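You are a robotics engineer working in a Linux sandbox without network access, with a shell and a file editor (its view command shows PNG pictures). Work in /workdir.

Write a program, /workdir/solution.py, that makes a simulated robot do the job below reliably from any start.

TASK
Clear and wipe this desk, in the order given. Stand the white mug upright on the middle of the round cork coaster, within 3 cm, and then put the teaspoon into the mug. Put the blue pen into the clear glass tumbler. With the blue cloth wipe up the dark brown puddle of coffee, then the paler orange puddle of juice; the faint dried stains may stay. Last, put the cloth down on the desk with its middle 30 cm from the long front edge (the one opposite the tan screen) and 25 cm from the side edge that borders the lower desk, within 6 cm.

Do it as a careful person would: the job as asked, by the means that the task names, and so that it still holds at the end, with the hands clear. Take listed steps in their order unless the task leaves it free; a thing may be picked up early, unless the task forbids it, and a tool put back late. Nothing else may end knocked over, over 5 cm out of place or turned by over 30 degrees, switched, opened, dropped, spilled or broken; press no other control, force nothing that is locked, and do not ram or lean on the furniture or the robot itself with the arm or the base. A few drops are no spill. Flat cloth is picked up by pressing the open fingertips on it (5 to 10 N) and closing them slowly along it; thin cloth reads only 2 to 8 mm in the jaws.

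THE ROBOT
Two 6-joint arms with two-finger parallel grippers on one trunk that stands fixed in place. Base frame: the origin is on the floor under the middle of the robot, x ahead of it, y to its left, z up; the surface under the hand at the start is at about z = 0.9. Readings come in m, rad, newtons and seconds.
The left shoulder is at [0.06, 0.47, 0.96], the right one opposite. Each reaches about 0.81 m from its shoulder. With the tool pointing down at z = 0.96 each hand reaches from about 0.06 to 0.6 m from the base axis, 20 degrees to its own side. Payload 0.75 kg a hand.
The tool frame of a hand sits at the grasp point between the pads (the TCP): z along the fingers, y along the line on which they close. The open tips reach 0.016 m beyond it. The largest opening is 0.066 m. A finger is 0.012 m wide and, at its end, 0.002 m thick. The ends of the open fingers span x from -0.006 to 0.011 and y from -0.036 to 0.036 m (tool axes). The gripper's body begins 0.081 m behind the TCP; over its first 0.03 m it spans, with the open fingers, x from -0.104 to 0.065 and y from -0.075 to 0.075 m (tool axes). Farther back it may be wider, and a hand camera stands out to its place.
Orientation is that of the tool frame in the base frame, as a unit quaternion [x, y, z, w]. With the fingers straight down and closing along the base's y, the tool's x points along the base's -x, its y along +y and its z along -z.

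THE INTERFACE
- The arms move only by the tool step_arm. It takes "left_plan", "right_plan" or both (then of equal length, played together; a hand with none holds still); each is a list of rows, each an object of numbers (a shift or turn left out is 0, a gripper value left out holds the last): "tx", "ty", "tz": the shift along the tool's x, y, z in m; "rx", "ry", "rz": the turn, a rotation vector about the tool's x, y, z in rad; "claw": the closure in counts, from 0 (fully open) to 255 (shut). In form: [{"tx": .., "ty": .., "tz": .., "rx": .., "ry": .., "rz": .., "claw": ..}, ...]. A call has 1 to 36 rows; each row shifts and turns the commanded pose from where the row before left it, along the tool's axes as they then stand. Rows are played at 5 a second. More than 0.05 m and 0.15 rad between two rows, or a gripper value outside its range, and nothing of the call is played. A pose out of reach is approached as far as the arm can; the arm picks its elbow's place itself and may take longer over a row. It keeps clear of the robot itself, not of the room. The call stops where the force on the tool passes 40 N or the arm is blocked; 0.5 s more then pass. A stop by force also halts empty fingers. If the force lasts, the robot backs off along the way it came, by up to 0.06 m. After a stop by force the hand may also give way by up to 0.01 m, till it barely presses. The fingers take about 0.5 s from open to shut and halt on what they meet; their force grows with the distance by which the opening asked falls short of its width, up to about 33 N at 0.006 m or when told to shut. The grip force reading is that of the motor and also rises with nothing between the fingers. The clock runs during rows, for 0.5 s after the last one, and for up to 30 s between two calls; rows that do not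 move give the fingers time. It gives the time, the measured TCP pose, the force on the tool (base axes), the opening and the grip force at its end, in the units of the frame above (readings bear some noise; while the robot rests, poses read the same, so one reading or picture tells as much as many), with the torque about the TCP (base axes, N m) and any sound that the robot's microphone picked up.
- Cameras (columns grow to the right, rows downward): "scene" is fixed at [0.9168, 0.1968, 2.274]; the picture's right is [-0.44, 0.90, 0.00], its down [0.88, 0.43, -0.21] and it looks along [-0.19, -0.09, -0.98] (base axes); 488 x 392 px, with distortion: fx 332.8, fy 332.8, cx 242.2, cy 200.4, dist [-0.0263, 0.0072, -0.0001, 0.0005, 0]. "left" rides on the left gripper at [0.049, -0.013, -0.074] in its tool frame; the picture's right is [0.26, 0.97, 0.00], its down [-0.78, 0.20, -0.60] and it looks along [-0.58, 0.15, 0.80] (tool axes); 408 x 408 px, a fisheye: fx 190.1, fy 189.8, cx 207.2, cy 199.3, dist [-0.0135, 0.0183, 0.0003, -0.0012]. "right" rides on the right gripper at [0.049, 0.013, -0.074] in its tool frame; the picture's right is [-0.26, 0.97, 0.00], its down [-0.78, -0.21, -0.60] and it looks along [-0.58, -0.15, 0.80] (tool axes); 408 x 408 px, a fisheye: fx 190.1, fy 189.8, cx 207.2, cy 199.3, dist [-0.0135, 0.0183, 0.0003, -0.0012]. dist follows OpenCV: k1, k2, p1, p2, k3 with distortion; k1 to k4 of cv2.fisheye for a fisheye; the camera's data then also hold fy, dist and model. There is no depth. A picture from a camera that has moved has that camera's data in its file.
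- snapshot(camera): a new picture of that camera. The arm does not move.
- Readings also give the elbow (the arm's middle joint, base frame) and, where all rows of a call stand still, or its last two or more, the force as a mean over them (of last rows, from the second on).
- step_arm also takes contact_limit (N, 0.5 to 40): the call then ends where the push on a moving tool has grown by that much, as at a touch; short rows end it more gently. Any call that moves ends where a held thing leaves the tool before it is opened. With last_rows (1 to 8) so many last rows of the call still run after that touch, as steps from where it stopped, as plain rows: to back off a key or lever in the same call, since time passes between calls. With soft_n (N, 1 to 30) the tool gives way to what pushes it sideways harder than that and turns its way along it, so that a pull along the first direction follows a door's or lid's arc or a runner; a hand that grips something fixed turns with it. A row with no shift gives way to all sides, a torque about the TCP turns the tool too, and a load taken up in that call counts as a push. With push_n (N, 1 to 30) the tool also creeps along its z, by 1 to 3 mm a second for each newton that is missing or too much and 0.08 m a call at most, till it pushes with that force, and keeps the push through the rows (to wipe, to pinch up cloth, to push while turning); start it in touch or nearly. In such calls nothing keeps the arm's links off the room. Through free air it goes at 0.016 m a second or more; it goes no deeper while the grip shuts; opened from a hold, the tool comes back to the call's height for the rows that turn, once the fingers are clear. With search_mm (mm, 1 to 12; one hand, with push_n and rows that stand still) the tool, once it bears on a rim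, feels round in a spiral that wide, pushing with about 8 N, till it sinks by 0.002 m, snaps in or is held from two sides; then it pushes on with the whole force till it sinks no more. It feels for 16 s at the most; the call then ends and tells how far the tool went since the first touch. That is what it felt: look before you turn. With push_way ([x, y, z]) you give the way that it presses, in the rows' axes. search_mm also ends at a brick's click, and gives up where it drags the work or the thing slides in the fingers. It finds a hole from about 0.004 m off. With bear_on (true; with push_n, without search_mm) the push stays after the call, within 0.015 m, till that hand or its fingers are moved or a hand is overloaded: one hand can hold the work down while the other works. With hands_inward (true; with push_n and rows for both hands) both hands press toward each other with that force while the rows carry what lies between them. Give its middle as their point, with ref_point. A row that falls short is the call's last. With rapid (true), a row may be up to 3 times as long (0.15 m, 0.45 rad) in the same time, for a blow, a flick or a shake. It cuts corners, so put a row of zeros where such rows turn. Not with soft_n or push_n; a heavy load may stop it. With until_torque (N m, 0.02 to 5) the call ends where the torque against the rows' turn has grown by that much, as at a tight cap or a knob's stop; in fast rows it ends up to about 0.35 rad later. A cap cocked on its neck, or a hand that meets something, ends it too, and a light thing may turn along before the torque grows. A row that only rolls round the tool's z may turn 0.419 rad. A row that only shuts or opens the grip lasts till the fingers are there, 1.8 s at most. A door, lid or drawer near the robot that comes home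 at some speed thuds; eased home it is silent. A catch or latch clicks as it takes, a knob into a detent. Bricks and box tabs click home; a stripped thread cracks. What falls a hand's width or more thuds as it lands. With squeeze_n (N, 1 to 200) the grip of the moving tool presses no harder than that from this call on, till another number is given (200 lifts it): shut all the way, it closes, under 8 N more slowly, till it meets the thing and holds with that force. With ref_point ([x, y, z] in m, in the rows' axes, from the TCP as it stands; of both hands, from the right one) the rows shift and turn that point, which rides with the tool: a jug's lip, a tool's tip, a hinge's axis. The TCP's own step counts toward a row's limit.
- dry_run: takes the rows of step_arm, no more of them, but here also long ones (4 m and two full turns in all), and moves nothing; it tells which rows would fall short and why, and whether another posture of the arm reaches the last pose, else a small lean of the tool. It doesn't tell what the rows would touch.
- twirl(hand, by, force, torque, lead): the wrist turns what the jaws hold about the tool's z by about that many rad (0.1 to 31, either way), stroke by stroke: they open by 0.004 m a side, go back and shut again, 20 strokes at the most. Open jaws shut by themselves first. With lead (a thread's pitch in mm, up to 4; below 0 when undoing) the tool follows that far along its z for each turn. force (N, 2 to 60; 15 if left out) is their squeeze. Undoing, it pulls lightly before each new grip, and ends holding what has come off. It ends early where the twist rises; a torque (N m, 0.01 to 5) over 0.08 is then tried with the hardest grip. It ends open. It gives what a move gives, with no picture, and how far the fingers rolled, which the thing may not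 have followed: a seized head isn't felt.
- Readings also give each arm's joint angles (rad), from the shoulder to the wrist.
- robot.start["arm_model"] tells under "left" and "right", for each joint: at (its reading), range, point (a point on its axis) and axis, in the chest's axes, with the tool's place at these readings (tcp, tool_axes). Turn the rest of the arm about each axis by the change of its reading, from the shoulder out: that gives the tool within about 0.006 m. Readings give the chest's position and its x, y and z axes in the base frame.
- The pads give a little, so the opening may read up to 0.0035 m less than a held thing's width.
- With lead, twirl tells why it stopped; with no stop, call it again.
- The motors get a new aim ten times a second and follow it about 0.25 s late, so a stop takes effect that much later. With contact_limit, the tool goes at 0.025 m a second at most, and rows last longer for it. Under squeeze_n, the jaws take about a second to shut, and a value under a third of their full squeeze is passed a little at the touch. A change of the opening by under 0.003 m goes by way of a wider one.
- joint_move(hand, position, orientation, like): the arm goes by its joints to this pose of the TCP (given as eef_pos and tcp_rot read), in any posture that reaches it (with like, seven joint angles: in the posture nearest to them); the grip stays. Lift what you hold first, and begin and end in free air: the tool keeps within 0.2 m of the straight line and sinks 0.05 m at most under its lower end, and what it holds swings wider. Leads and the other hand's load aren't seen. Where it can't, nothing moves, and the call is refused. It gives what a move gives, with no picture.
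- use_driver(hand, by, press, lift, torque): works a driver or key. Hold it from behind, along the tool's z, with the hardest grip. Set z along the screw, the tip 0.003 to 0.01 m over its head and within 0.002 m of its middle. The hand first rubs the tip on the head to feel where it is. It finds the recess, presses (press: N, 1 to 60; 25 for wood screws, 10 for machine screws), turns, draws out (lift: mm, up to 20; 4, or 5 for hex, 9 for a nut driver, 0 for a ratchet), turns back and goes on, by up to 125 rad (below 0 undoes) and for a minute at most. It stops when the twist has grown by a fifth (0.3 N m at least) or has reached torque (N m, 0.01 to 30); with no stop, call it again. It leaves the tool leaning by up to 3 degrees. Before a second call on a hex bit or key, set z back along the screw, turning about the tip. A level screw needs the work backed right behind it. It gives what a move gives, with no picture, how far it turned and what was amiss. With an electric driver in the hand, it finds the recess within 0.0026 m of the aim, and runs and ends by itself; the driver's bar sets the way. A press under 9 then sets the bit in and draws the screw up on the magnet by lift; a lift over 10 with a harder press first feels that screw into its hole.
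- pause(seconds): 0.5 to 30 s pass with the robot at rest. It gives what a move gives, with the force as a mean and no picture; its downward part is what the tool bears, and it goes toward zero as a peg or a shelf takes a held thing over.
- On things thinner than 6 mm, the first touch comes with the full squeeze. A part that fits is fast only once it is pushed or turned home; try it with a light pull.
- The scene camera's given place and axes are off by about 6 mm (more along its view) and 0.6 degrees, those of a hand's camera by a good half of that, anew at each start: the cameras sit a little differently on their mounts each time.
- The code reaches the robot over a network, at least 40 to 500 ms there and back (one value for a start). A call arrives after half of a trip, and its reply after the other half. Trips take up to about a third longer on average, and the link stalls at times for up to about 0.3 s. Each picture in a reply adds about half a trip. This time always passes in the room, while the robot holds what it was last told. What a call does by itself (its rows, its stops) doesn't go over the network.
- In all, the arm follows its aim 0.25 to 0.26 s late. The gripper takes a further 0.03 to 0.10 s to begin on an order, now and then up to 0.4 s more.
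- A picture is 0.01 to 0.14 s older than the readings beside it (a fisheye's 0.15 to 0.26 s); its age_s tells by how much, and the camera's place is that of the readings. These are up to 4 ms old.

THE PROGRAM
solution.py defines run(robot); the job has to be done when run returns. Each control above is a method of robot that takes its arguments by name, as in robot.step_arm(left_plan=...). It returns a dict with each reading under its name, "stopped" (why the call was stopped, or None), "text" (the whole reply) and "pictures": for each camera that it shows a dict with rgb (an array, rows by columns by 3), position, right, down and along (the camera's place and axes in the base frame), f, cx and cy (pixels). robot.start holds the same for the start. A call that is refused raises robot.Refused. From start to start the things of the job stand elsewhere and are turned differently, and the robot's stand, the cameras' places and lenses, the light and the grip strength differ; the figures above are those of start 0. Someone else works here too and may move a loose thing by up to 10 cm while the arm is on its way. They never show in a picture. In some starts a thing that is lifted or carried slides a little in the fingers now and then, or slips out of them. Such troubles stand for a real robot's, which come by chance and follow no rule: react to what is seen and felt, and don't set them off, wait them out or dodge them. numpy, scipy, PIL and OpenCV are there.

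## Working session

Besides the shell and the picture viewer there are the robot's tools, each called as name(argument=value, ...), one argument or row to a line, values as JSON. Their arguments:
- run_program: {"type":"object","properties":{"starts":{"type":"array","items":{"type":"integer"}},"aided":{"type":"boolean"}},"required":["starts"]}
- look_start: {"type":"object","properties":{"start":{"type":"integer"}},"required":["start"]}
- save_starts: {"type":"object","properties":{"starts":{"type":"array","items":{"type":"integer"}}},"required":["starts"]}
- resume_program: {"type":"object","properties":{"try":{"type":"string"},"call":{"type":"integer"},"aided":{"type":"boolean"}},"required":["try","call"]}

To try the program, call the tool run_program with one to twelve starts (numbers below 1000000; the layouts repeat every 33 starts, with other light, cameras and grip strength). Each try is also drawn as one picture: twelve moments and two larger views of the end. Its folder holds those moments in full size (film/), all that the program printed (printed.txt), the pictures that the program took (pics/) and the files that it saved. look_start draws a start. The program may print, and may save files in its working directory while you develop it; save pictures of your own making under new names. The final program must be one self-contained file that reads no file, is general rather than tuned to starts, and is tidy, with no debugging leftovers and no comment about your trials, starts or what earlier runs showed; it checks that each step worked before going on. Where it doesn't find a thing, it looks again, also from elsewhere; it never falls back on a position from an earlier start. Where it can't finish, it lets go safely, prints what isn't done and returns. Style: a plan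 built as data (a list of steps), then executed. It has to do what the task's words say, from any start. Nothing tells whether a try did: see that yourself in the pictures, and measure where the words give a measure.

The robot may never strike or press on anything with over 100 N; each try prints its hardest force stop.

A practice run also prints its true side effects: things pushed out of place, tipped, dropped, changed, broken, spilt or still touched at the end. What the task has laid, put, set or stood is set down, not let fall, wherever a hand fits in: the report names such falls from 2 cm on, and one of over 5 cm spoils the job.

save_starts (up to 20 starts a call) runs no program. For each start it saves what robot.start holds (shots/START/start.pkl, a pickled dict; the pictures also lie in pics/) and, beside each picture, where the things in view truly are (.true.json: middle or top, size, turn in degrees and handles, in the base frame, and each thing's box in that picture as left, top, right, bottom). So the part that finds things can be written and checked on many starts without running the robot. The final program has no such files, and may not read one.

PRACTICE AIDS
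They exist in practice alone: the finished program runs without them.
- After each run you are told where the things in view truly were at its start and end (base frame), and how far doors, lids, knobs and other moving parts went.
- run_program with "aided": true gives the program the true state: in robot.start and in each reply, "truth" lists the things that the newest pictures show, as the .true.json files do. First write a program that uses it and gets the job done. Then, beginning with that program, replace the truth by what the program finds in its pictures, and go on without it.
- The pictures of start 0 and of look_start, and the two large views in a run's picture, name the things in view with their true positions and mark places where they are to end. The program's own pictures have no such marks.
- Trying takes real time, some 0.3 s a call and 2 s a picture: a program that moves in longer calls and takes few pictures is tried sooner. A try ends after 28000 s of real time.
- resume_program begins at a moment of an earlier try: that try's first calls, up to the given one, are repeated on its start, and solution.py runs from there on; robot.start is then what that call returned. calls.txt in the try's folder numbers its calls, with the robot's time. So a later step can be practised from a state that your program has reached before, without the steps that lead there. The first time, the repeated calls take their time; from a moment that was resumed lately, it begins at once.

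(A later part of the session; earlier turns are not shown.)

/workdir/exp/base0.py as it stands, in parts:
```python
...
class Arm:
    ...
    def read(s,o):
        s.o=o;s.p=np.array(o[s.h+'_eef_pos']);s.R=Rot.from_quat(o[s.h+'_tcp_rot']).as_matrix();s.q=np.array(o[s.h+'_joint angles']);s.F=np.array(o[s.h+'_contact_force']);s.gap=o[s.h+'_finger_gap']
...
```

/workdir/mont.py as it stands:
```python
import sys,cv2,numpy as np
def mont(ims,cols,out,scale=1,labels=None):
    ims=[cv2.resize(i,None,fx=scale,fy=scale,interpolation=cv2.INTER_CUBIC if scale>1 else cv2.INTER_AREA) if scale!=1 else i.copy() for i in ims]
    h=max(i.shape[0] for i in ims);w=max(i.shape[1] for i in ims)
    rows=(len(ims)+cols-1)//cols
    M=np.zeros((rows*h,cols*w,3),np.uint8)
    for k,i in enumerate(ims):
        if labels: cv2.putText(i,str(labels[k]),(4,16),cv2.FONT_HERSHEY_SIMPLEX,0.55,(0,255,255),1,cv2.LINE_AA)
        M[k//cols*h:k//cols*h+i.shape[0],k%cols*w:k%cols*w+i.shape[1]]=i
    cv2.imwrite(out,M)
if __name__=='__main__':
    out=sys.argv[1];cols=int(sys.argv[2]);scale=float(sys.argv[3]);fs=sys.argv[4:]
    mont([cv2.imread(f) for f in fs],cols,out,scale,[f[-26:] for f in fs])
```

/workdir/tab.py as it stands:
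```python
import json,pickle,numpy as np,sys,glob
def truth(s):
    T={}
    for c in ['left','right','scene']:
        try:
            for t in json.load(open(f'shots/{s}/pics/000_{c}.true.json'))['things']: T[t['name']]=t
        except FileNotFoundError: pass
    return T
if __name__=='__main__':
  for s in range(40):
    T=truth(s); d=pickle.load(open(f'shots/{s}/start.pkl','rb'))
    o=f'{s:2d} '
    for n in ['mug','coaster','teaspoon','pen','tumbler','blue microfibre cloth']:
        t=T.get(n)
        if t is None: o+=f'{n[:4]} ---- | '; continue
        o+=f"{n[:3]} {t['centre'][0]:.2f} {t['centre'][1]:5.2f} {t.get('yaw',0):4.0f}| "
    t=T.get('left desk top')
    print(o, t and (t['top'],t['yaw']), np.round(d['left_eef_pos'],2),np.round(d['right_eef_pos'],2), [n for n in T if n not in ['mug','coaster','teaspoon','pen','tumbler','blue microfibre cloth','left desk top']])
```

View /workdir/v/a.png

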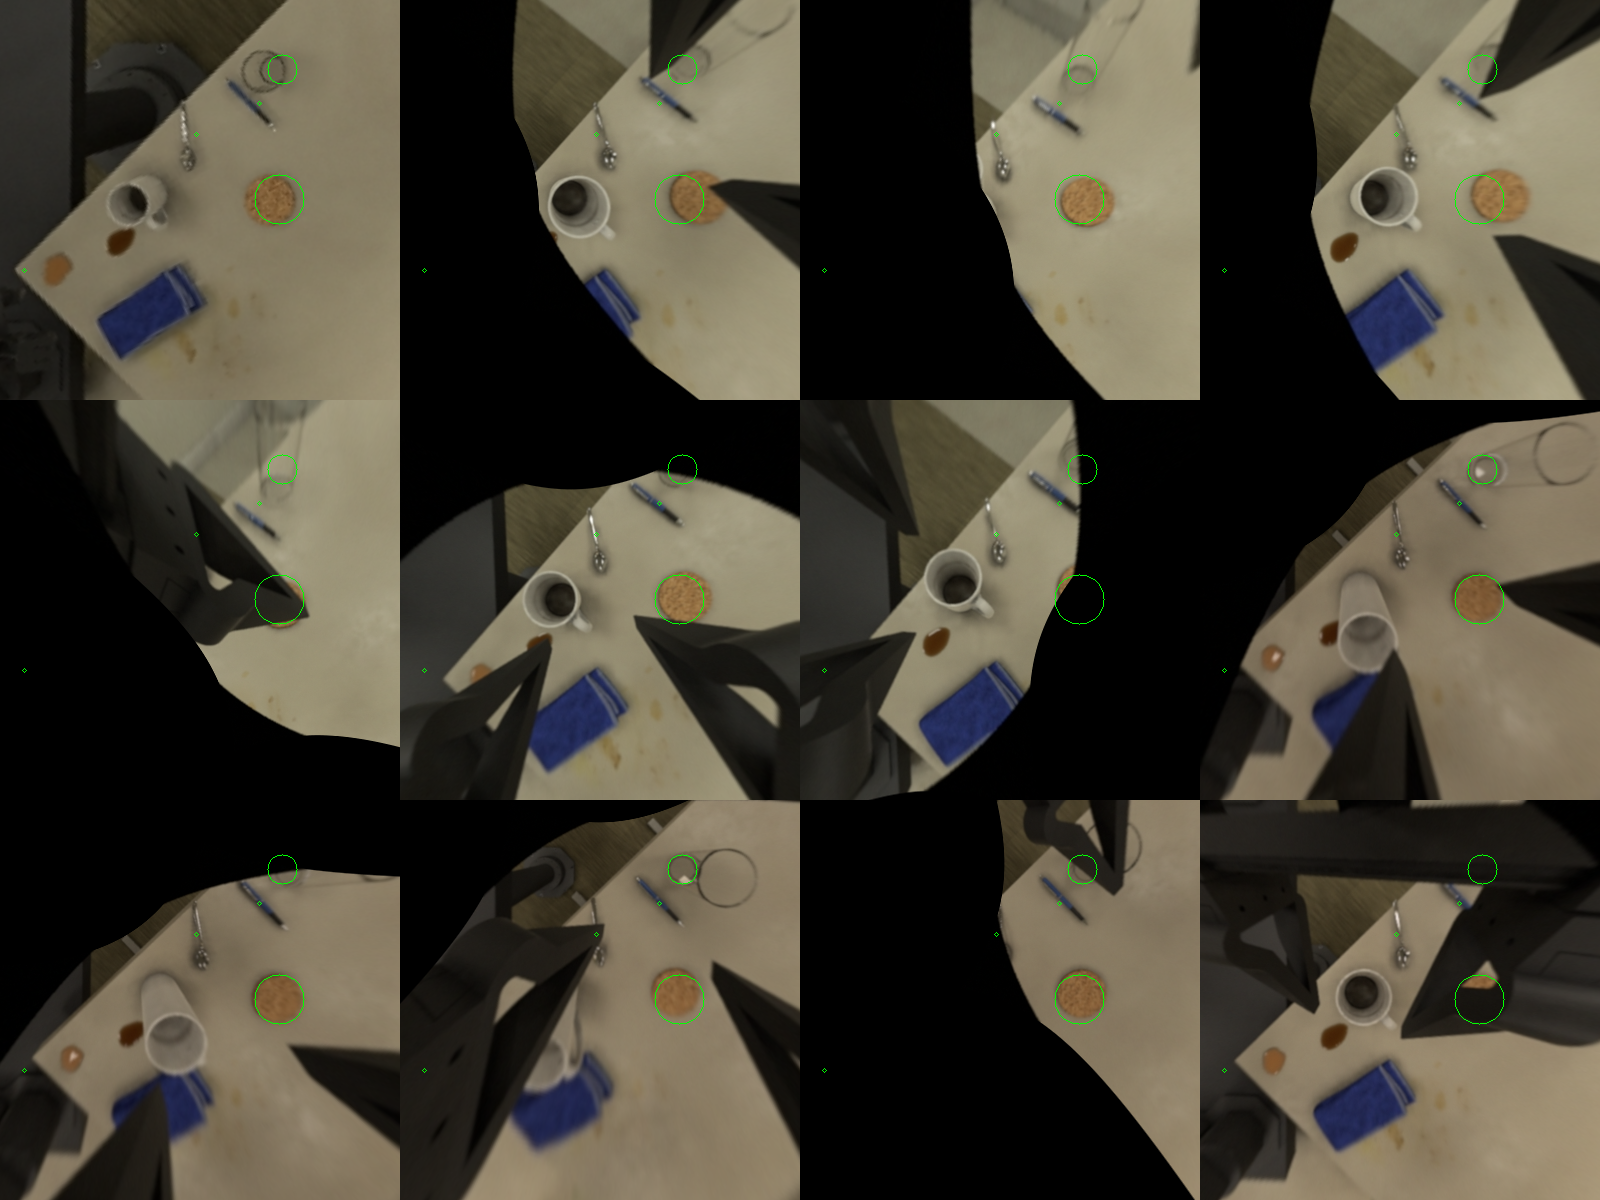

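```bash
cd /workdir; mkdir -p src; cat > src/a_geom.py <<'E'
"""Clear and wipe the desk: mug onto the coaster, spoon into the mug, pen into the tumbler,
wipe up the coffee and then the juice, and lay the cloth down at its place."""
from dataclasses import dataclass, field

import cv2
import numpy as np
from scipy.spatial.transform import Rotation

# ---------------------------------------------------------------------------------------------
# Sizes (m)
# ---------------------------------------------------------------------------------------------
DESK_Z = 0.9
MUG_RADIUS, MUG_HEIGHT, MUG_WALL = 0.039, 0.095, 0.004
GLASS_RADIUS, GLASS_HEIGHT = 0.039, 0.092
COASTER_RADIUS, COASTER_HEIGHT = 0.05, 0.006
STICK_LENGTH = 0.141
CLOTH_FROM_FRONT, CLOTH_FROM_SIDE = 0.30, 0.25

TIP = 0.016
FULL_GAP = 0.066
UP = np.array([0.0, 0.0, 1.0])


# ---------------------------------------------------------------------------------------------
# Geometry
# ---------------------------------------------------------------------------------------------
def rotation(vector):
    return Rotation.from_rotvec(vector).as_matrix()


def turn_of(matrix):
    return Rotation.from_matrix(matrix).as_rotvec()


def about_y(angle):
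    c, s = np.cos(angle), np.sin(angle)
    return np.array([[c, 0, s], [0, 1, 0], [-s, 0, c]])


def about_z(angle):
    c, s = np.cos(angle), np.sin(angle)
    return np.array([[c, -s, 0], [s, c, 0], [0, 0, 1]])


def norm(vector):
    return float(np.linalg.norm(vector))


def unit(vector):
    return np.asarray(vector, float) / max(norm(vector), 1e-9)


def heading(angle):
    return np.array([np.cos(angle), np.sin(angle)])


def bearing(vector):
    return float(np.arctan2(vector[1], vector[0]))


def leftward(vector):
    return np.array([-vector[1], vector[0]])


def wrap(angle):
    return (angle + np.pi) % (2 * np.pi) - np.pi


def at_height(xy, z):
    """Points of the plane (last axis: x, y) as points in space."""
    xy = np.asarray(xy, float)[..., :2]
    return np.concatenate([xy, np.full(xy.shape[:-1] + (1,), float(z))], -1)


def circle(count):
    return heading(np.arange(count) * 2 * np.pi / count).T


def to_segment(points, a, b):
    """Distance of points from the segment from a to b."""
    along = np.clip((points - a) @ (b - a) / max(norm(b - a) ** 2, 1e-12), 0, 1)
    return np.linalg.norm(points - a - np.asarray(along)[..., None] * (b - a), axis=-1)


@dataclass
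class Pose:
    p: np.ndarray
    R: np.ndarray

    def __matmul__(self, other):
        return Pose(self.p + self.R @ other.p, self.R @ other.R)

    def inverse(self):
        return Pose(-self.R.T @ self.p, self.R.T)

    def apply(self, points):
        return np.asarray(points, float) @ self.R.T + self.p

    def moved(self, shift, turn=(0, 0, 0)):
        """Shifted, and turned about its own origin, both along the base's axes."""
        return Pose(self.p + shift, rotation(turn) @ self.R)


E
cat > src/b_kin.py <<'E'
# ---------------------------------------------------------------------------------------------
# The arms' kinematics (six joints, spherical wrist)
# ---------------------------------------------------------------------------------------------
UPPER_ARM, UPPER_ARM_KINK, FOREARM, HAND = 0.30585, 0.19595, 0.3, 0.2
SHOULDER = {"left": np.array([0.06, 0.47, 0.96]), "right": np.array([0.06, -0.47, 0.96])}
MIRROR = {"left": -1, "right": 1}
JOINT_MIN = np.array([-3.05, -1.81, 0.30, -3.05, -1.83, -3.05])
JOINT_MAX = np.array([3.05, 1.22, 3.10, 3.05, 2.19, 3.05])


def chain(side, q):
    """Elbow, wrist and tool pose at these joint angles."""
    base = about_z(MIRROR[side] * q[0])
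    elbow = SHOULDER[side] + (base @ about_y(q[1] + UPPER_ARM_KINK))[:, 2] * UPPER_ARM
    fore = base @ about_y(q[1] + q[2])
    wrist = elbow + fore[:, 2] * FOREARM
    R = fore @ about_z(MIRROR[side] * q[3]) @ about_y(q[4]) @ about_z(MIRROR[side] * q[5])
    return elbow, wrist, Pose(wrist + R[:, 2] * HAND, R)


def forward(side, q):
    return chain(side, q)[2]


def joints_for(side, pose):
    """Joint angles for a tool pose, elbow up and wrist bent downward; None when too far."""
    wrist = pose.p - pose.R[:, 2] * HAND - SHOULDER[side]
    cosine = (wrist @ wrist - UPPER_ARM ** 2 - FOREARM ** 2) / (2 * UPPER_ARM * FOREARM)
    if abs(cosine) >= 1:
        return None
    bend, swing = np.arccos(cosine), bearing(wrist)
    lean = np.arctan2(np.hypot(wrist[0], wrist[1]), wrist[2])
    lean -= np.arctan2(FOREARM * np.sin(bend), UPPER_ARM + FOREARM * cosine)
    M = (about_z(swing) @ about_y(lean + bend)).T @ pose.R
    sign = MIRROR[side]
    return np.array([sign * swing, lean - UPPER_ARM_KINK, bend + UPPER_ARM_KINK,
                     sign * np.arctan2(M[1, 2], M[0, 2]), np.arccos(np.clip(M[2, 2], -1, 1)),
                     sign * np.arctan2(M[2, 1], -M[2, 0])])


def tool_axes(azimuth, tilt=0.0, roll=0.0):
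    """Fingers down, then leant toward the azimuth; without roll the camera is underneath."""
    return about_z(azimuth) @ about_y(np.pi - tilt) @ about_z(roll)


E
cat > src/c_cam.py <<'E'
# ---------------------------------------------------------------------------------------------
# Pictures
# ---------------------------------------------------------------------------------------------
def blur(image, sigma):
    return cv2.GaussianBlur(image.astype(np.float32), (0, 0), sigma)


def blur_within(image, weight, sigma, floor=1e-3):
    """Blur that takes in only the weighted pixels."""
    weight = weight.astype(np.float32)
    if image.ndim == 3:
        return blur(image * weight[..., None], sigma) / (blur(weight, sigma)[..., None] + floor)
    return blur(image * weight, sigma) / (blur(weight, sigma) + floor)


def disc(radius):
    size = 2 * max(int(round(radius)), 1) + 1
    return cv2.getStructuringElement(cv2.MORPH_ELLIPSE, (size, size))


def morph(mask, operation, radius):
    return cv2.morphologyEx(mask.astype(np.uint8), operation, disc(radius)) > 0


def sample(image, uv):
    """Bilinear samples of an image at pixels (last axis: column, row); 0 outside."""
    flat = np.asarray(uv, np.float32).reshape(-1, 2)
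    padded = np.resize(flat, (-(-len(flat) // 512), 512, 2))
    values = cv2.remap(image.astype(np.float32, copy=False), padded, None, cv2.INTER_LINEAR)
    return values.reshape((-1,) + image.shape[2:])[:len(flat)].reshape(
        np.shape(uv)[:-1] + image.shape[2:])


class Grid:
    """A square-celled map of a level plane: columns run along x, rows along y."""

    def __init__(self, low, high, cell):
        self.low, self.cell = np.asarray(low, float), cell
        xs, ys = (np.arange(a, b, cell) for a, b in zip(low, high))
        self.xy = np.stack(np.meshgrid(xs, ys), -1)

    @classmethod
    def around(cls, centre, reach, cell):
        return cls(np.asarray(centre)[:2] - reach, np.asarray(centre)[:2] + reach, cell)

    def index(self, xy):
        return (np.asarray(xy) - self.low) / self.cell

    def distance(self, xy):
        return np.linalg.norm(self.xy - xy, axis=-1)

    def peak(self, score):
        at = np.unravel_index(np.argmax(score), score.shape)
        return self.xy[at].copy(), float(score[at])


class View:
    """One picture with its lens and pose. `tone` holds lightness, warmth and greenness as
    logarithms relative to the bare desk; `seen` is false where the robot hides the room."""

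    def __init__(self, picture):
        self.rgb = np.asarray(picture["rgb"])
        u, _, vt = np.linalg.svd(np.array([picture[k] for k in ("right", "down", "along")]).T)
        self.pose = Pose(np.array(picture["position"], float), u @ vt)
        self.focal = np.array([picture["f"], picture.get("fy", picture["f"])])
        self.centre = np.array([picture["cx"], picture["cy"]])
        self.dist = np.array(list(picture.get("dist", [])) + [0.0] * 5)
        self.fisheye = picture.get("model") == "fisheye"
        rows, columns = self.rgb.shape[:2]
        self.pixels = np.stack(np.meshgrid(np.arange(columns), np.arange(rows)), -1).astype(float)
        self.seen = np.ones((rows, columns), bool)
        if self.fisheye:
            lit = morph(self.rgb.max(-1) > 12, cv2.MORPH_OPEN, 2)
            radius = np.linalg.norm(self.pixels - self.centre, axis=-1)
            self.seen = radius < radius[lit].max() - 6
        r, g, b = np.moveaxis(np.log(self.rgb.astype(np.float32) + 10), -1, 0)
        self.colour = np.dstack([0.3 * r + 0.55 * g + 0.15 * b, r - b, g - (r + b) / 2])
        self.tone = None

    def lens(self, points):
        x, y, z = np.moveaxis(points, -1, 0)
        k = self.dist
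        if self.fisheye:
            r = np.hypot(x, y) + 1e-12
            angle = np.arctan2(r, z)
            a2 = np.minimum(angle ** 2, 2.0)
            gain = angle * (1 + a2 * (k[0] + a2 * (k[1] + a2 * (k[2] + a2 * k[3])))) / r
            return np.stack([x * gain, y * gain], -1) * self.focal + self.centre
        z = np.maximum(z, 1e-3)
        x, y = x / z, y / z
        r2 = np.minimum(x * x + y * y, 2.0)
        gain = 1 + r2 * (k[0] + r2 * (k[1] + r2 * k[4]))
        return np.stack([x * gain + 2 * k[2] * x * y + k[3] * (r2 + 2 * x * x),
                         y * gain + 2 * k[3] * x * y + k[2] * (r2 + 2 * y * y)],
                        -1) * self.focal + self.centre

    def project(self, points):
        return self.lens((np.asarray(points, float) - self.pose.p) @ self.pose.R)

    def own_rays(self, uv):
        """Unit rays through pixels, in the camera's own axes."""
        wanted = (np.asarray(uv, float) - self.centre) / self.focal
        flat = wanted.copy()
        for _ in range(5):
            r = np.linalg.norm(flat, axis=-1, keepdims=True) + 1e-12
            angle = r if self.fisheye else np.arctan(r)
            rays = np.concatenate([flat / r * np.sin(angle), np.cos(angle)], -1)
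            flat = flat + wanted - (self.lens(rays) - self.centre) / self.focal
        return rays

    def on_plane(self, uv, z=DESK_Z):
        rays = self.own_rays(uv) @ self.pose.R.T
        reach = (z - self.pose.p[2]) / np.minimum(rays[..., 2:], -1e-3)
        return self.pose.p[:2] + rays[..., :2] * reach

    def at(self, points, image=None):
        """An image's values (the tone, if none is given) at points, and which of them show."""
        uv = self.project(points)
        return sample(self.tone if image is None else image, uv), sample(self.seen, uv) > 0.99

    def top(self, grid, z=DESK_Z, image=None):
        return self.at(at_height(grid.xy, z), image)

    def grain(self, point):
        """About how many metres a pixel spans there."""
        return norm(point - self.pose.p) / self.focal[0]

    def hide(self, points, margin=0):
        """Mark the outline of these points as hidden."""
        mask = np.zeros(self.seen.shape, np.uint8)
        cv2.fillConvexPoly(mask, cv2.convexHull(self.project(points).round().astype(np.int32)), 1)
        self.seen &= ~(morph(mask, cv2.MORPH_DILATE, margin) if margin else mask > 0)

    def balance(self, desk=None):
        """Work out the tone, taking the bare desk's smoothly varying colour as zero."""
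        small = cv2.blur(self.colour, (3, 3))[::4, ::4]
        xy = self.on_plane(self.pixels[::4, ::4])
        usable = self.seen[::4, ::4] & (np.linalg.norm(xy - (0.45, 0), axis=-1) < 1.1)
        if desk is not None and (usable & (desk.inset(xy) > 0.02)).sum() > 100:
            usable &= desk.inset(xy) > 0.02
        light = usable & (small[..., 0] > np.percentile(small[usable, 0], 85) - 0.3)
        bare = np.zeros_like(small) + np.median(small[light], axis=0)
        for sigma, slack in ((30, 0.3), (12, 0.2), (6, 0.12), (4, 0.09)):
            off = small - bare
            plain = usable & (np.abs(off[..., 0]) < slack) & \
                (np.hypot(off[..., 1], off[..., 2]) < 0.03 + 0.15 * slack)
            bare += blur_within(off, plain, sigma, 0.03)
        self.tone = self.colour - sample(np.pad(bare, ((0, 1), (0, 1), (0, 0)), "edge"),
                                         self.pixels / 4)
        return self


E
cat > dev.py <<'E'
import glob,pickle,json,sys,time
src=''.join(open(f).read() for f in sorted(glob.glob('/workdir/src/*.py')))
exec(compile(src,'solution','exec'))
np.set_printoptions(precision=4,suppress=True,linewidth=200)
from mont import mont
from tab import truth
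def start(s): return pickle.load(open(f'/workdir/shots/{s}/start.pkl','rb'))
def tone_img(t):
    return np.clip(np.dstack([128+t[...,0]*160-t[...,1]*300,128+t[...,0]*160+t[...,2]*300,128+t[...,0]*160+t[...,1]*300]),0,255).astype(np.uint8)
def true_desk(s):
    t=truth(s)['left desk top'];u=-heading(np.radians(t['yaw']));n=-leftward(u)
    return np.array(t['top'][:2])-0.6*u-0.52*n,u,n
E
cat > exp/t.py <<'E'
exec(open('dev.py').read())
ims=[]
for s in [0,2,5,9,14,18,20,24,25,27,32,35]:
    t0=time.time();v=View(start(s)['pictures']['scene']).balance();dt=time.time()-t0
    c,u,n=true_desk(s)
    A,B=np.meshgrid(np.arange(-0.06,0.9,0.002),np.arange(-0.06,0.44,0.002))
    t,_=v.at(at_height(c+A[...,None]*u+B[...,None]*n,0.9))
    ims.append(tone_img(t))
print(dt)
mont(ims,3,'v/a.png',1.3)
E
python exp/t.py
```

```text
0.01690363883972168
```

View /workdir/v/a.png

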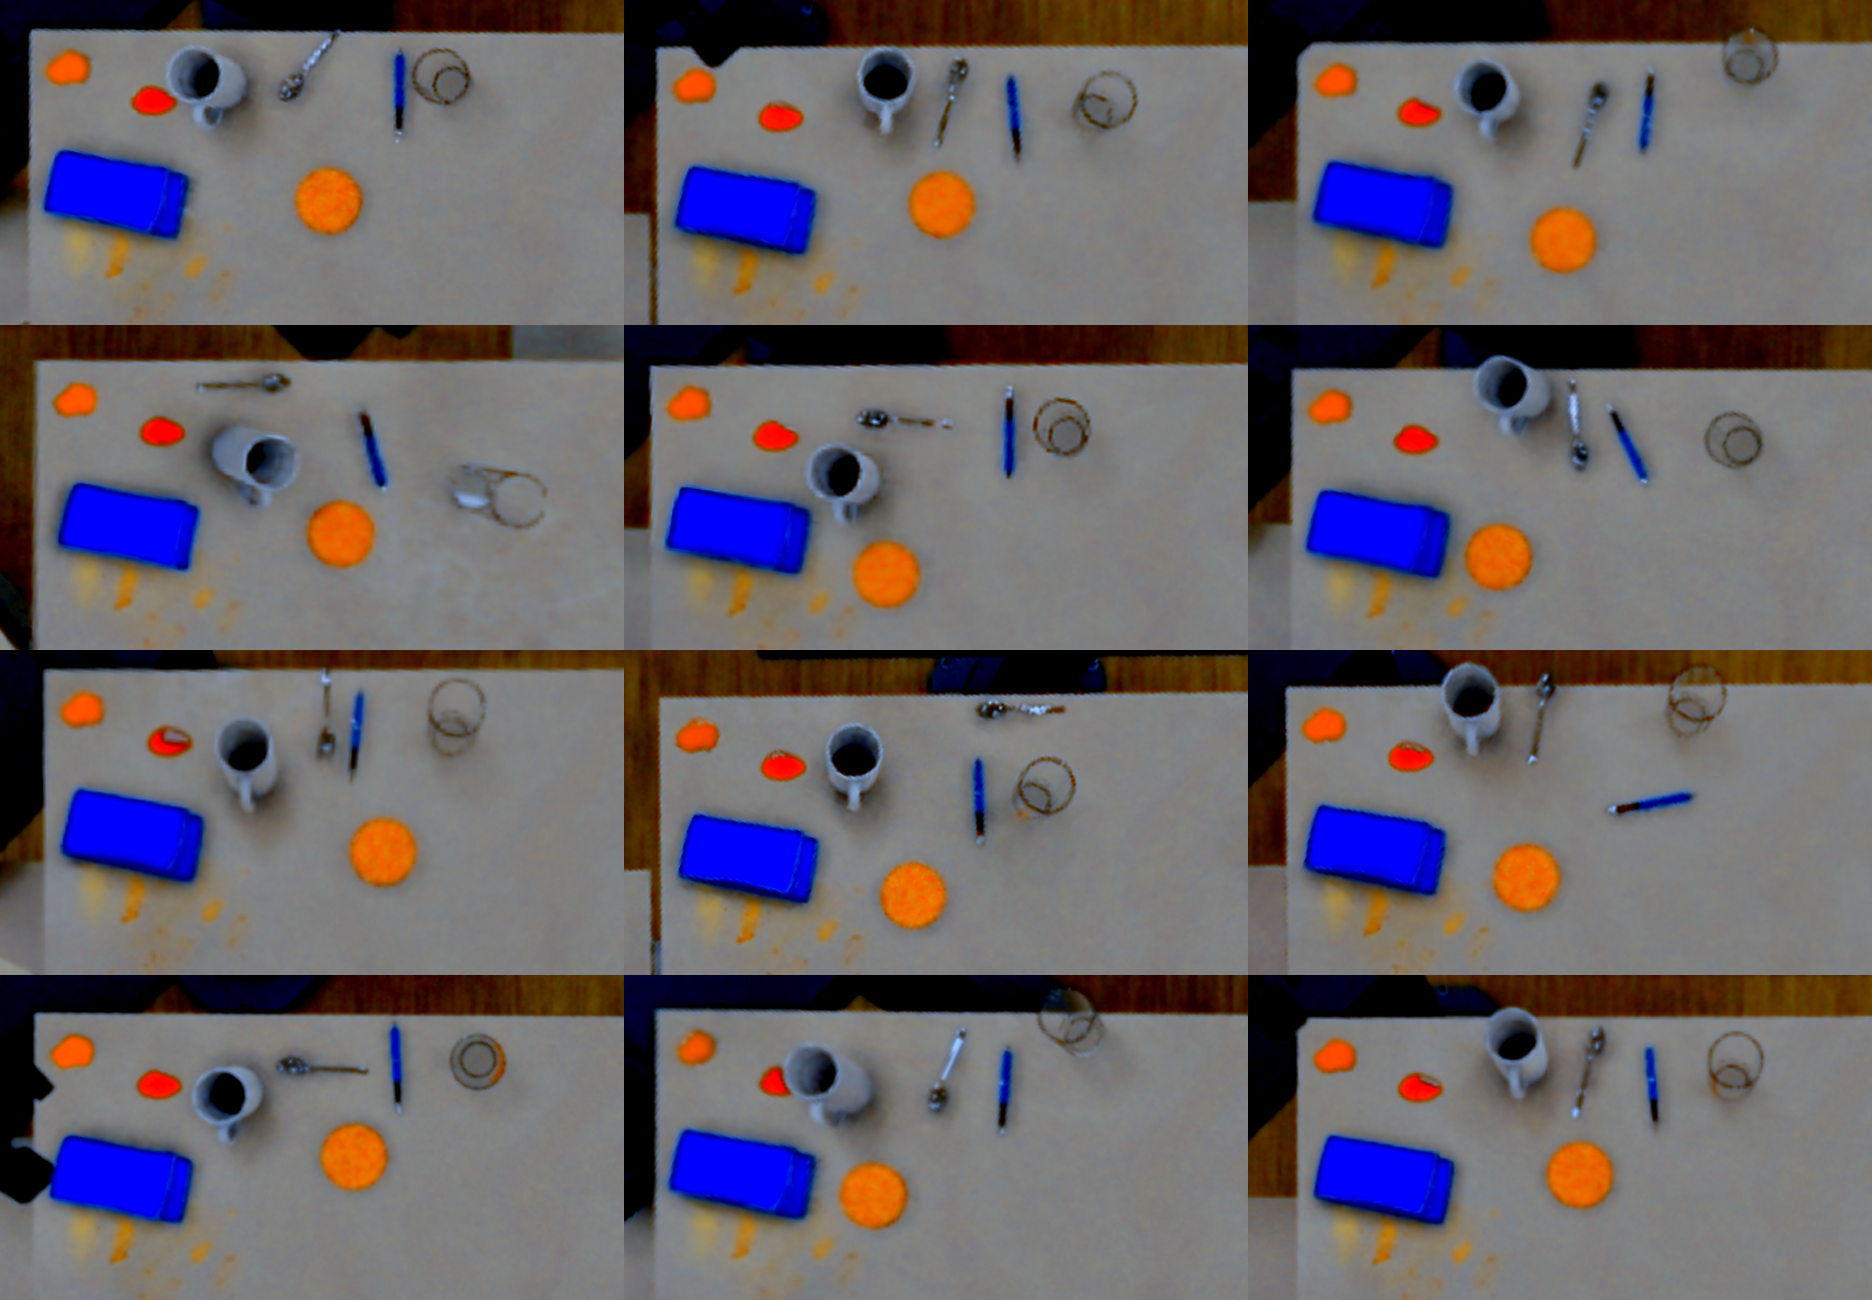

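save_starts(
  starts=[40,41,42,43,44,45,46,47,48,49,50,51,52,53,54,55,56,57,58,59],
)

```text
shots/40: start.pkl, pics/000_scene.true.json, pics/000_right.true.json, pics/000_left.true.json
shots/41: start.pkl, pics/000_scene.true.json, pics/000_right.true.json, pics/000_left.true.json
shots/42: start.pkl, pics/000_scene.true.json, pics/000_right.true.json, pics/000_left.true.json
shots/43: start.pkl, pics/000_scene.true.json, pics/000_right.true.json, pics/000_left.true.json
shots/44: start.pkl, pics/000_scene.true.json, pics/000_right.true.json, pics/000_left.true.json
shots/45: start.pkl, pics/000_scene.true.json, pics/000_right.true.json, pics/000_left.true.json
shots/46: start.pkl, pics/000_scene.true.json, pics/000_right.true.json, pics/000_left.true.json
shots/47: start.pkl, pics/000_scene.true.json, pics/000_right.true.json, pics/000_left.true.json
shots/48: start.pkl, pics/000_scene.true.json, pics/000_right.true.json, pics/000_left.true.json
shots/49: start.pkl, pics/000_scene.true.json, pics/000_right.true.json, pics/000_left.true.json
shots/50: start.pkl, pics/000_scene.true.json, pics/000_right.true.json, pics/000_left.true.json
shots/51: start.pkl, pics/000_scene.true.json, pics/000_right.true.json, pics/000_left.true.json
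shots/52: start.pkl, pics/000_scene.true.json, pics/000_right.true.json, pics/000_left.true.json
shots/53: start.pkl, pics/000_scene.true.json, pics/000_right.true.json, pics/000_left.true.json
shots/54: start.pkl, pics/000_scene.true.json, pics/000_right.true.json, pics/000_left.true.json
shots/55: start.pkl, pics/000_scene.true.json, pics/000_right.true.json, pics/000_left.true.json
shots/56: start.pkl, pics/000_scene.true.json, pics/000_right.true.json, pics/000_left.true.json
shots/57: start.pkl, pics/000_scene.true.json, pics/000_right.true.json, pics/000_left.true.json
shots/58: start.pkl, pics/000_scene.true.json, pics/000_right.true.json, pics/000_left.true.json
shots/59: start.pkl, pics/000_scene.true.json, pics/000_right.true.json, pics/000_left.true.json
```

save_starts(
  starts=[60,61,62,63,64,65,75,90,108,123,141,156,174,189,98,104,124,137,71,68],
)

```text
shots/60: start.pkl, pics/000_scene.true.json, pics/000_right.true.json, pics/000_left.true.json
shots/61: start.pkl, pics/000_scene.true.json, pics/000_right.true.json, pics/000_left.true.json
shots/62: start.pkl, pics/000_scene.true.json, pics/000_right.true.json, pics/000_left.true.json
shots/63: start.pkl, pics/000_scene.true.json, pics/000_right.true.json, pics/000_left.true.json
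shots/64: start.pkl, pics/000_scene.true.json, pics/000_right.true.json, pics/000_left.true.json
shots/65: start.pkl, pics/000_scene.true.json, pics/000_right.true.json, pics/000_left.true.json
shots/75: start.pkl, pics/000_scene.true.json, pics/000_right.true.json, pics/000_left.true.json
shots/90: start.pkl, pics/000_scene.true.json, pics/000_right.true.json, pics/000_left.true.json
shots/108: start.pkl, pics/000_scene.true.json, pics/000_right.true.json, pics/000_left.true.json
shots/123: start.pkl, pics/000_scene.true.json, pics/000_right.true.json, pics/000_left.true.json
shots/141: start.pkl, pics/000_scene.true.json, pics/000_right.true.json, pics/000_left.true.json
shots/156: start.pkl, pics/000_scene.true.json, pics/000_right.true.json, pics/000_left.true.json
shots/174: start.pkl, pics/000_scene.true.json, pics/000_right.true.json, pics/000_left.true.json
shots/189: start.pkl, pics/000_scene.true.json, pics/000_right.true.json, pics/000_left.true.json
shots/98: start.pkl, pics/000_scene.true.json, pics/000_right.true.json, pics/000_left.true.json
shots/104: start.pkl, pics/000_scene.true.json, pics/000_right.true.json, pics/000_left.true.json
shots/124: start.pkl, pics/000_scene.true.json, pics/000_right.true.json, pics/000_left.true.json
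shots/137: start.pkl, pics/000_scene.true.json, pics/000_right.true.json, pics/000_left.true.json
shots/71: start.pkl, pics/000_scene.true.json, pics/000_right.true.json, pics/000_left.true.json
shots/68: start.pkl, pics/000_scene.true.json, pics/000_right.true.json, pics/000_left.true.json
```

```bash
cd /workdir; cat > src/d_desk.py <<'E'
# ---------------------------------------------------------------------------------------------
# Finding the desk
# ---------------------------------------------------------------------------------------------
@dataclass
class Desk:
    corner: np.ndarray
    along: np.ndarray

    @property
    def inward(self):
        return -leftward(self.along)

    def place(self, from_side, from_front):
        return self.corner + np.multiply.outer(from_side, self.along) + \
            np.multiply.outer(from_front, self.inward)

    def measure(self, xy):
        """Distances from the side edge and from the front edge."""
        return (xy - self.corner) @ self.along, (xy - self.corner) @ self.inward

    def inset(self, xy):
        """Distance from the border of the part of the desk that is worked on."""
        side, front = self.measure(xy)
        return np.minimum(np.minimum(side, 1.02 - side), np.minimum(front, 0.58 - front))


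def is_bare(tone):
    return (tone[..., 0] > -0.3) & (np.hypot(tone[..., 1], tone[..., 2]) < 0.07)


def edge_offsets(view, points, normal, reach):
    """How far along the normal the desk's top begins at these points, and how clearly."""
    steps = np.arange(-reach, reach + 1e-6, 0.001)
    tone, seen = view.at(at_height(points[:, None] + steps[:, None] * normal, DESK_Z))
    rise = np.gradient(cv2.GaussianBlur(np.exp(tone[..., 0]), (9, 1), 2), axis=1)
    return steps[rise.argmax(1)], rise.max(1) * seen.all(1)


def find_desk(view):
    """The front edge is the long border beside the cloth; the side edge closes it on the right."""
    grid = Grid((-0.5, -1.4), (1.5, 1.6), 0.008)
    tone, seen = view.top(grid)
    bare = is_bare(tone) & seen
    blue = blur(seen & (tone[..., 1] < -0.7), 4) * (blur(bare, 12) > 0.15)
    anchor, strength = grid.peak(blue)
    if strength < 0.2:
        return None
    points = grid.xy[bare] - anchor
    weights = np.exp(-(points ** 2).sum(1) / (2 * 0.6 ** 2))
    best = (0, None, None)
    for angle in np.radians(np.arange(0, 360, 1.0)):
        depth = np.histogram(-points @ heading(angle), 70, (0, 0.7), weights=weights)[0]
        score = depth[:-3] - 2 * depth[3:]
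        if score.max() > best[0]:
            best = (score.max(), heading(angle), 0.01 * (score.argmax() + 2))
    if best[0] < 40:
        return None
    desk = Desk(anchor - best[1] * best[2], leftward(best[1]))
    spots = np.arange(-0.3, 1.0, 0.01)
    for reach in (0.03, 0.012):
        offset, weight = edge_offsets(view, desk.place(spots, 0.0), desk.inward, reach)
        weight, line = np.minimum(weight, 0.03) * (weight > 0.015), np.zeros(2)
        for slack in (0.03, 0.008, 0.004, 0.002):
            fit = weight / (1 + ((offset - np.polyval(line, spots)) / slack) ** 2)
            line = np.polyfit(spots, offset, 1, w=fit + 1e-9)
        desk = Desk(desk.place(0.0, line[1]), unit(desk.along + line[0] * desk.inward))
    spots, depths = np.arange(-0.8, 0.1, 0.004), np.arange(0.01, 0.2, 0.005)
    tone, seen = view.at(at_height(desk.place(spots[:, None], depths[None, :]), DESK_Z))
    on, off = (is_bare(tone) & seen).mean(1), (~is_bare(tone) & seen).mean(1)
    ends = [on[i + 1:i + 6].mean() + off[i - 10:i].mean() for i in range(10, len(spots) - 6)]
    if max(ends) < 0.9:
        return None
    desk.corner = desk.place(spots[10 + int(np.argmax(ends))], 0.0)
    offset, weight = edge_offsets(view, desk.place(0.0, depths), desk.along, 0.012)
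    if (weight > 0.015).sum() > 5:
        desk.corner = desk.place(np.median(offset[weight > 0.015]), 0.0)
    return desk


E
cat >> dev.py <<'E'
ALL=sorted(int(p.split('/')[-1]) for p in glob.glob('/workdir/shots/*'))
E
cat > exp/t.py <<'E'
exec(open('dev.py').read())
E=[];S={k:[] for k in ['cloth','coaster','juice','coffee','stain','pen']}
for s in ALL:
    t0=time.time();v=View(start(s)['pictures']['scene']).balance();d=find_desk(v);dt=time.time()-t0
    c,u,n=true_desk(s)
    if d is None: print(s,'none');continue
    e=np.r_[(d.corner-c)@u*1e3,(d.corner-c)@n*1e3,np.degrees(wrap(bearing(d.along)-bearing(u)))];E.append(e)
    if np.abs(e[:2]).max()>30 or abs(e[2])>1.2: print(s,e)
    v.balance(d);T=truth(s)
    for k,xy,r in [('cloth',(0.135,0.25),.03),('juice',(0.06,0.06),.015),('coffee',(0.19,0.11),.012),('stain',(0.13,0.36),.004),('coaster',((T['coaster']['centre'][:2]-c)@u,(T['coaster']['centre'][:2]-c)@n),.03)]:
        S[k].append(np.median(v.at(at_height(d.place(*xy)+circle(12)*r*.6,.9))[0],0))
print(dt,np.mean(E,0),np.std(E,0))
for k,a in S.items():
    if a: print(k,np.percentile(a,[3,50,97],axis=0).T.round(2).tolist())
E
python exp/t.py
```

```text
6 [-32.0659   7.9264   0.1731]
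10 [-34.0647  -4.3809  -0.3699]
17 [ -1.0263 955.8636  89.9051]
20 [  6.3451 -30.4165  -0.0156]
22 [94.1296 -1.968  -0.1353]
23 [87.2176  3.2837  0.0075]
24 [ -5.5347 201.7902  90.4758]
34 [84.1884 23.9695 -0.2109]
37 [119.5584  -1.241    0.1333]
38 [  3.5024 196.681   90.6002]
40 [  2.1283 200.5924  90.0948]
42 [-130.9213  568.613   113.951 ]
48 [115.4729   1.0877   0.2707]
52 [-33.7485 -18.1917  -0.4878]
54 [-13.4424 973.7709  90.7763]
55 [93.8486  1.541   0.5667]
75 [-40.1297 -11.6652  -0.6672]
90 [-11.9741 171.771   89.9575]
98 [167.832   -0.9706   0.1981]
174 [825.2285 759.2373 175.5741]
0.08324003219604492 [14.2474 50.4061 10.3785] [ 98.8749 184.2451  32.4288]
cloth [[-1.05, -0.95, 0.02], [-1.07, -1.05, -0.0], [-0.31, -0.3, 0.0]]
coaster [[-1.17, -0.2, 0.01], [-0.09, 0.46, 0.49], [-0.01, 0.02, 0.03]]
juice [[-0.42, -0.36, 0.0], [0.0, 0.66, 0.7], [-0.0, 0.04, 0.06]]
coffee [[-1.16, -1.12, -0.01], [-0.01, 1.27, 1.35], [-0.01, 0.17, 0.21]]
stain [[-0.26, -0.16, 0.0], [-0.01, 0.23, 0.28], [0.0, 0.04, 0.06]]
```

```bash
cd /workdir; cat > exp/t.py <<'E'
exec(open('dev.py').read())
ims=[]
MP=np.array([0.049,0.013,-0.074]);MR=np.array([[-0.26,0.97,0],[-0.78,-0.21,-0.6],[-0.58,-0.15,0.8]]).T
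d=start(0);v=View(d['pictures']['right']);T=Pose(np.array(d['right_eef_pos']),Rotation.from_quat(d['right_tcp_rot']).as_matrix());M=T.inverse()@v.pose;print(M)
for s in [1,2,3,4,5]:
    d=start(s)
    for h in ['right','left']:
        v=View(d['pictures'][h]);T=Pose(np.array(d[h+'_eef_pos']),Rotation.from_quat(d[h+'_tcp_rot']).as_matrix());m=T.inverse()@v.pose;print(s,h,m.p,m.R[:,2],v.focal,v.centre,v.rgb.shape)
F=np.array([[-.006,0,.016],[.006,0,.016],[.006,.003,.016],[-.006,.003,.016],[.018,0,-.045],[-.018,0,-.045],[.018,.03,-.045],[-.018,.03,-.045]])
for n,gap in [('032',.0663),('040',.0332),('042',0)]:
    pic=json.load(open(f'runs/003_start0/pics/{n}_right.json'));pic['rgb']=cv2.imread(f'runs/003_start0/pics/{n}_right.png')[...,::-1]
    v=View(pic);v.pose=M
    im=cv2.resize((255*(v.rgb[...,::-1]/255.)**0.6).astype(np.uint8),None,fx=2,fy=2,interpolation=cv2.INTER_CUBIC)
    for sg in (1,-1):
        P=(F+[0,gap/2,0])*[1,sg,1]
        for i,j in [(0,1),(1,2),(2,3),(1,4),(0,5),(2,6),(3,7),(4,5),(4,6),(6,7)]:
            uv=v.project(np.linspace(P[i],P[j],10))*2+0.5
            cv2.polylines(im,[uv.round().astype(np.int32)],False,(0,255,0),1)
    ims.append(im[260:])
mont(ims,2,'v/a.png')
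E
python exp/t.py
```

```text
Pose(p=array([ 0.0494,  0.0124, -0.0745]), R=array([[-0.2576, -0.7758, -0.576 ],
       [ 0.9662, -0.2074, -0.1528],
       [-0.001 , -0.596 ,  0.803 ]]))
1 right [ 0.0486  0.012  -0.0743] [-0.5778 -0.152   0.8019] [190.1 189.8] [207.2 199.3] (408, 408, 3)
1 left [ 0.0482 -0.0124 -0.0732] [-0.5757  0.1538  0.8031] [190.1 189.8] [207.2 199.3] (408, 408, 3)
2 right [ 0.0477  0.0123 -0.0745] [-0.5776 -0.153   0.8019] [190.1 189.8] [207.2 199.3] (408, 408, 3)
2 left [ 0.0486 -0.0123 -0.0732] [-0.5778  0.1522  0.8018] [190.1 189.8] [207.2 199.3] (408, 408, 3)
3 right [ 0.0486  0.0118 -0.0742] [-0.5783 -0.1516  0.8016] [190.1 189.8] [207.2 199.3] (408, 408, 3)
3 left [ 0.0483 -0.0124 -0.073 ] [-0.5771  0.1511  0.8026] [190.1 189.8] [207.2 199.3] (408, 408, 3)
4 right [ 0.0489  0.0135 -0.0744] [-0.5755 -0.1541  0.8031] [190.1 189.8] [207.2 199.3] (408, 408, 3)
4 left [ 0.0482 -0.0135 -0.0728] [-0.5768  0.1529  0.8024] [190.1 189.8] [207.2 199.3] (408, 408, 3)
5 right [ 0.0493  0.0133 -0.0743] [-0.5769 -0.1544  0.8021] [190.1 189.8] [207.2 199.3] (408, 408, 3)
5 left [ 0.0481 -0.0133 -0.0732] [-0.5758  0.1518  0.8034] [190.1 189.8] [207.2 199.3] (408, 408, 3)
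```

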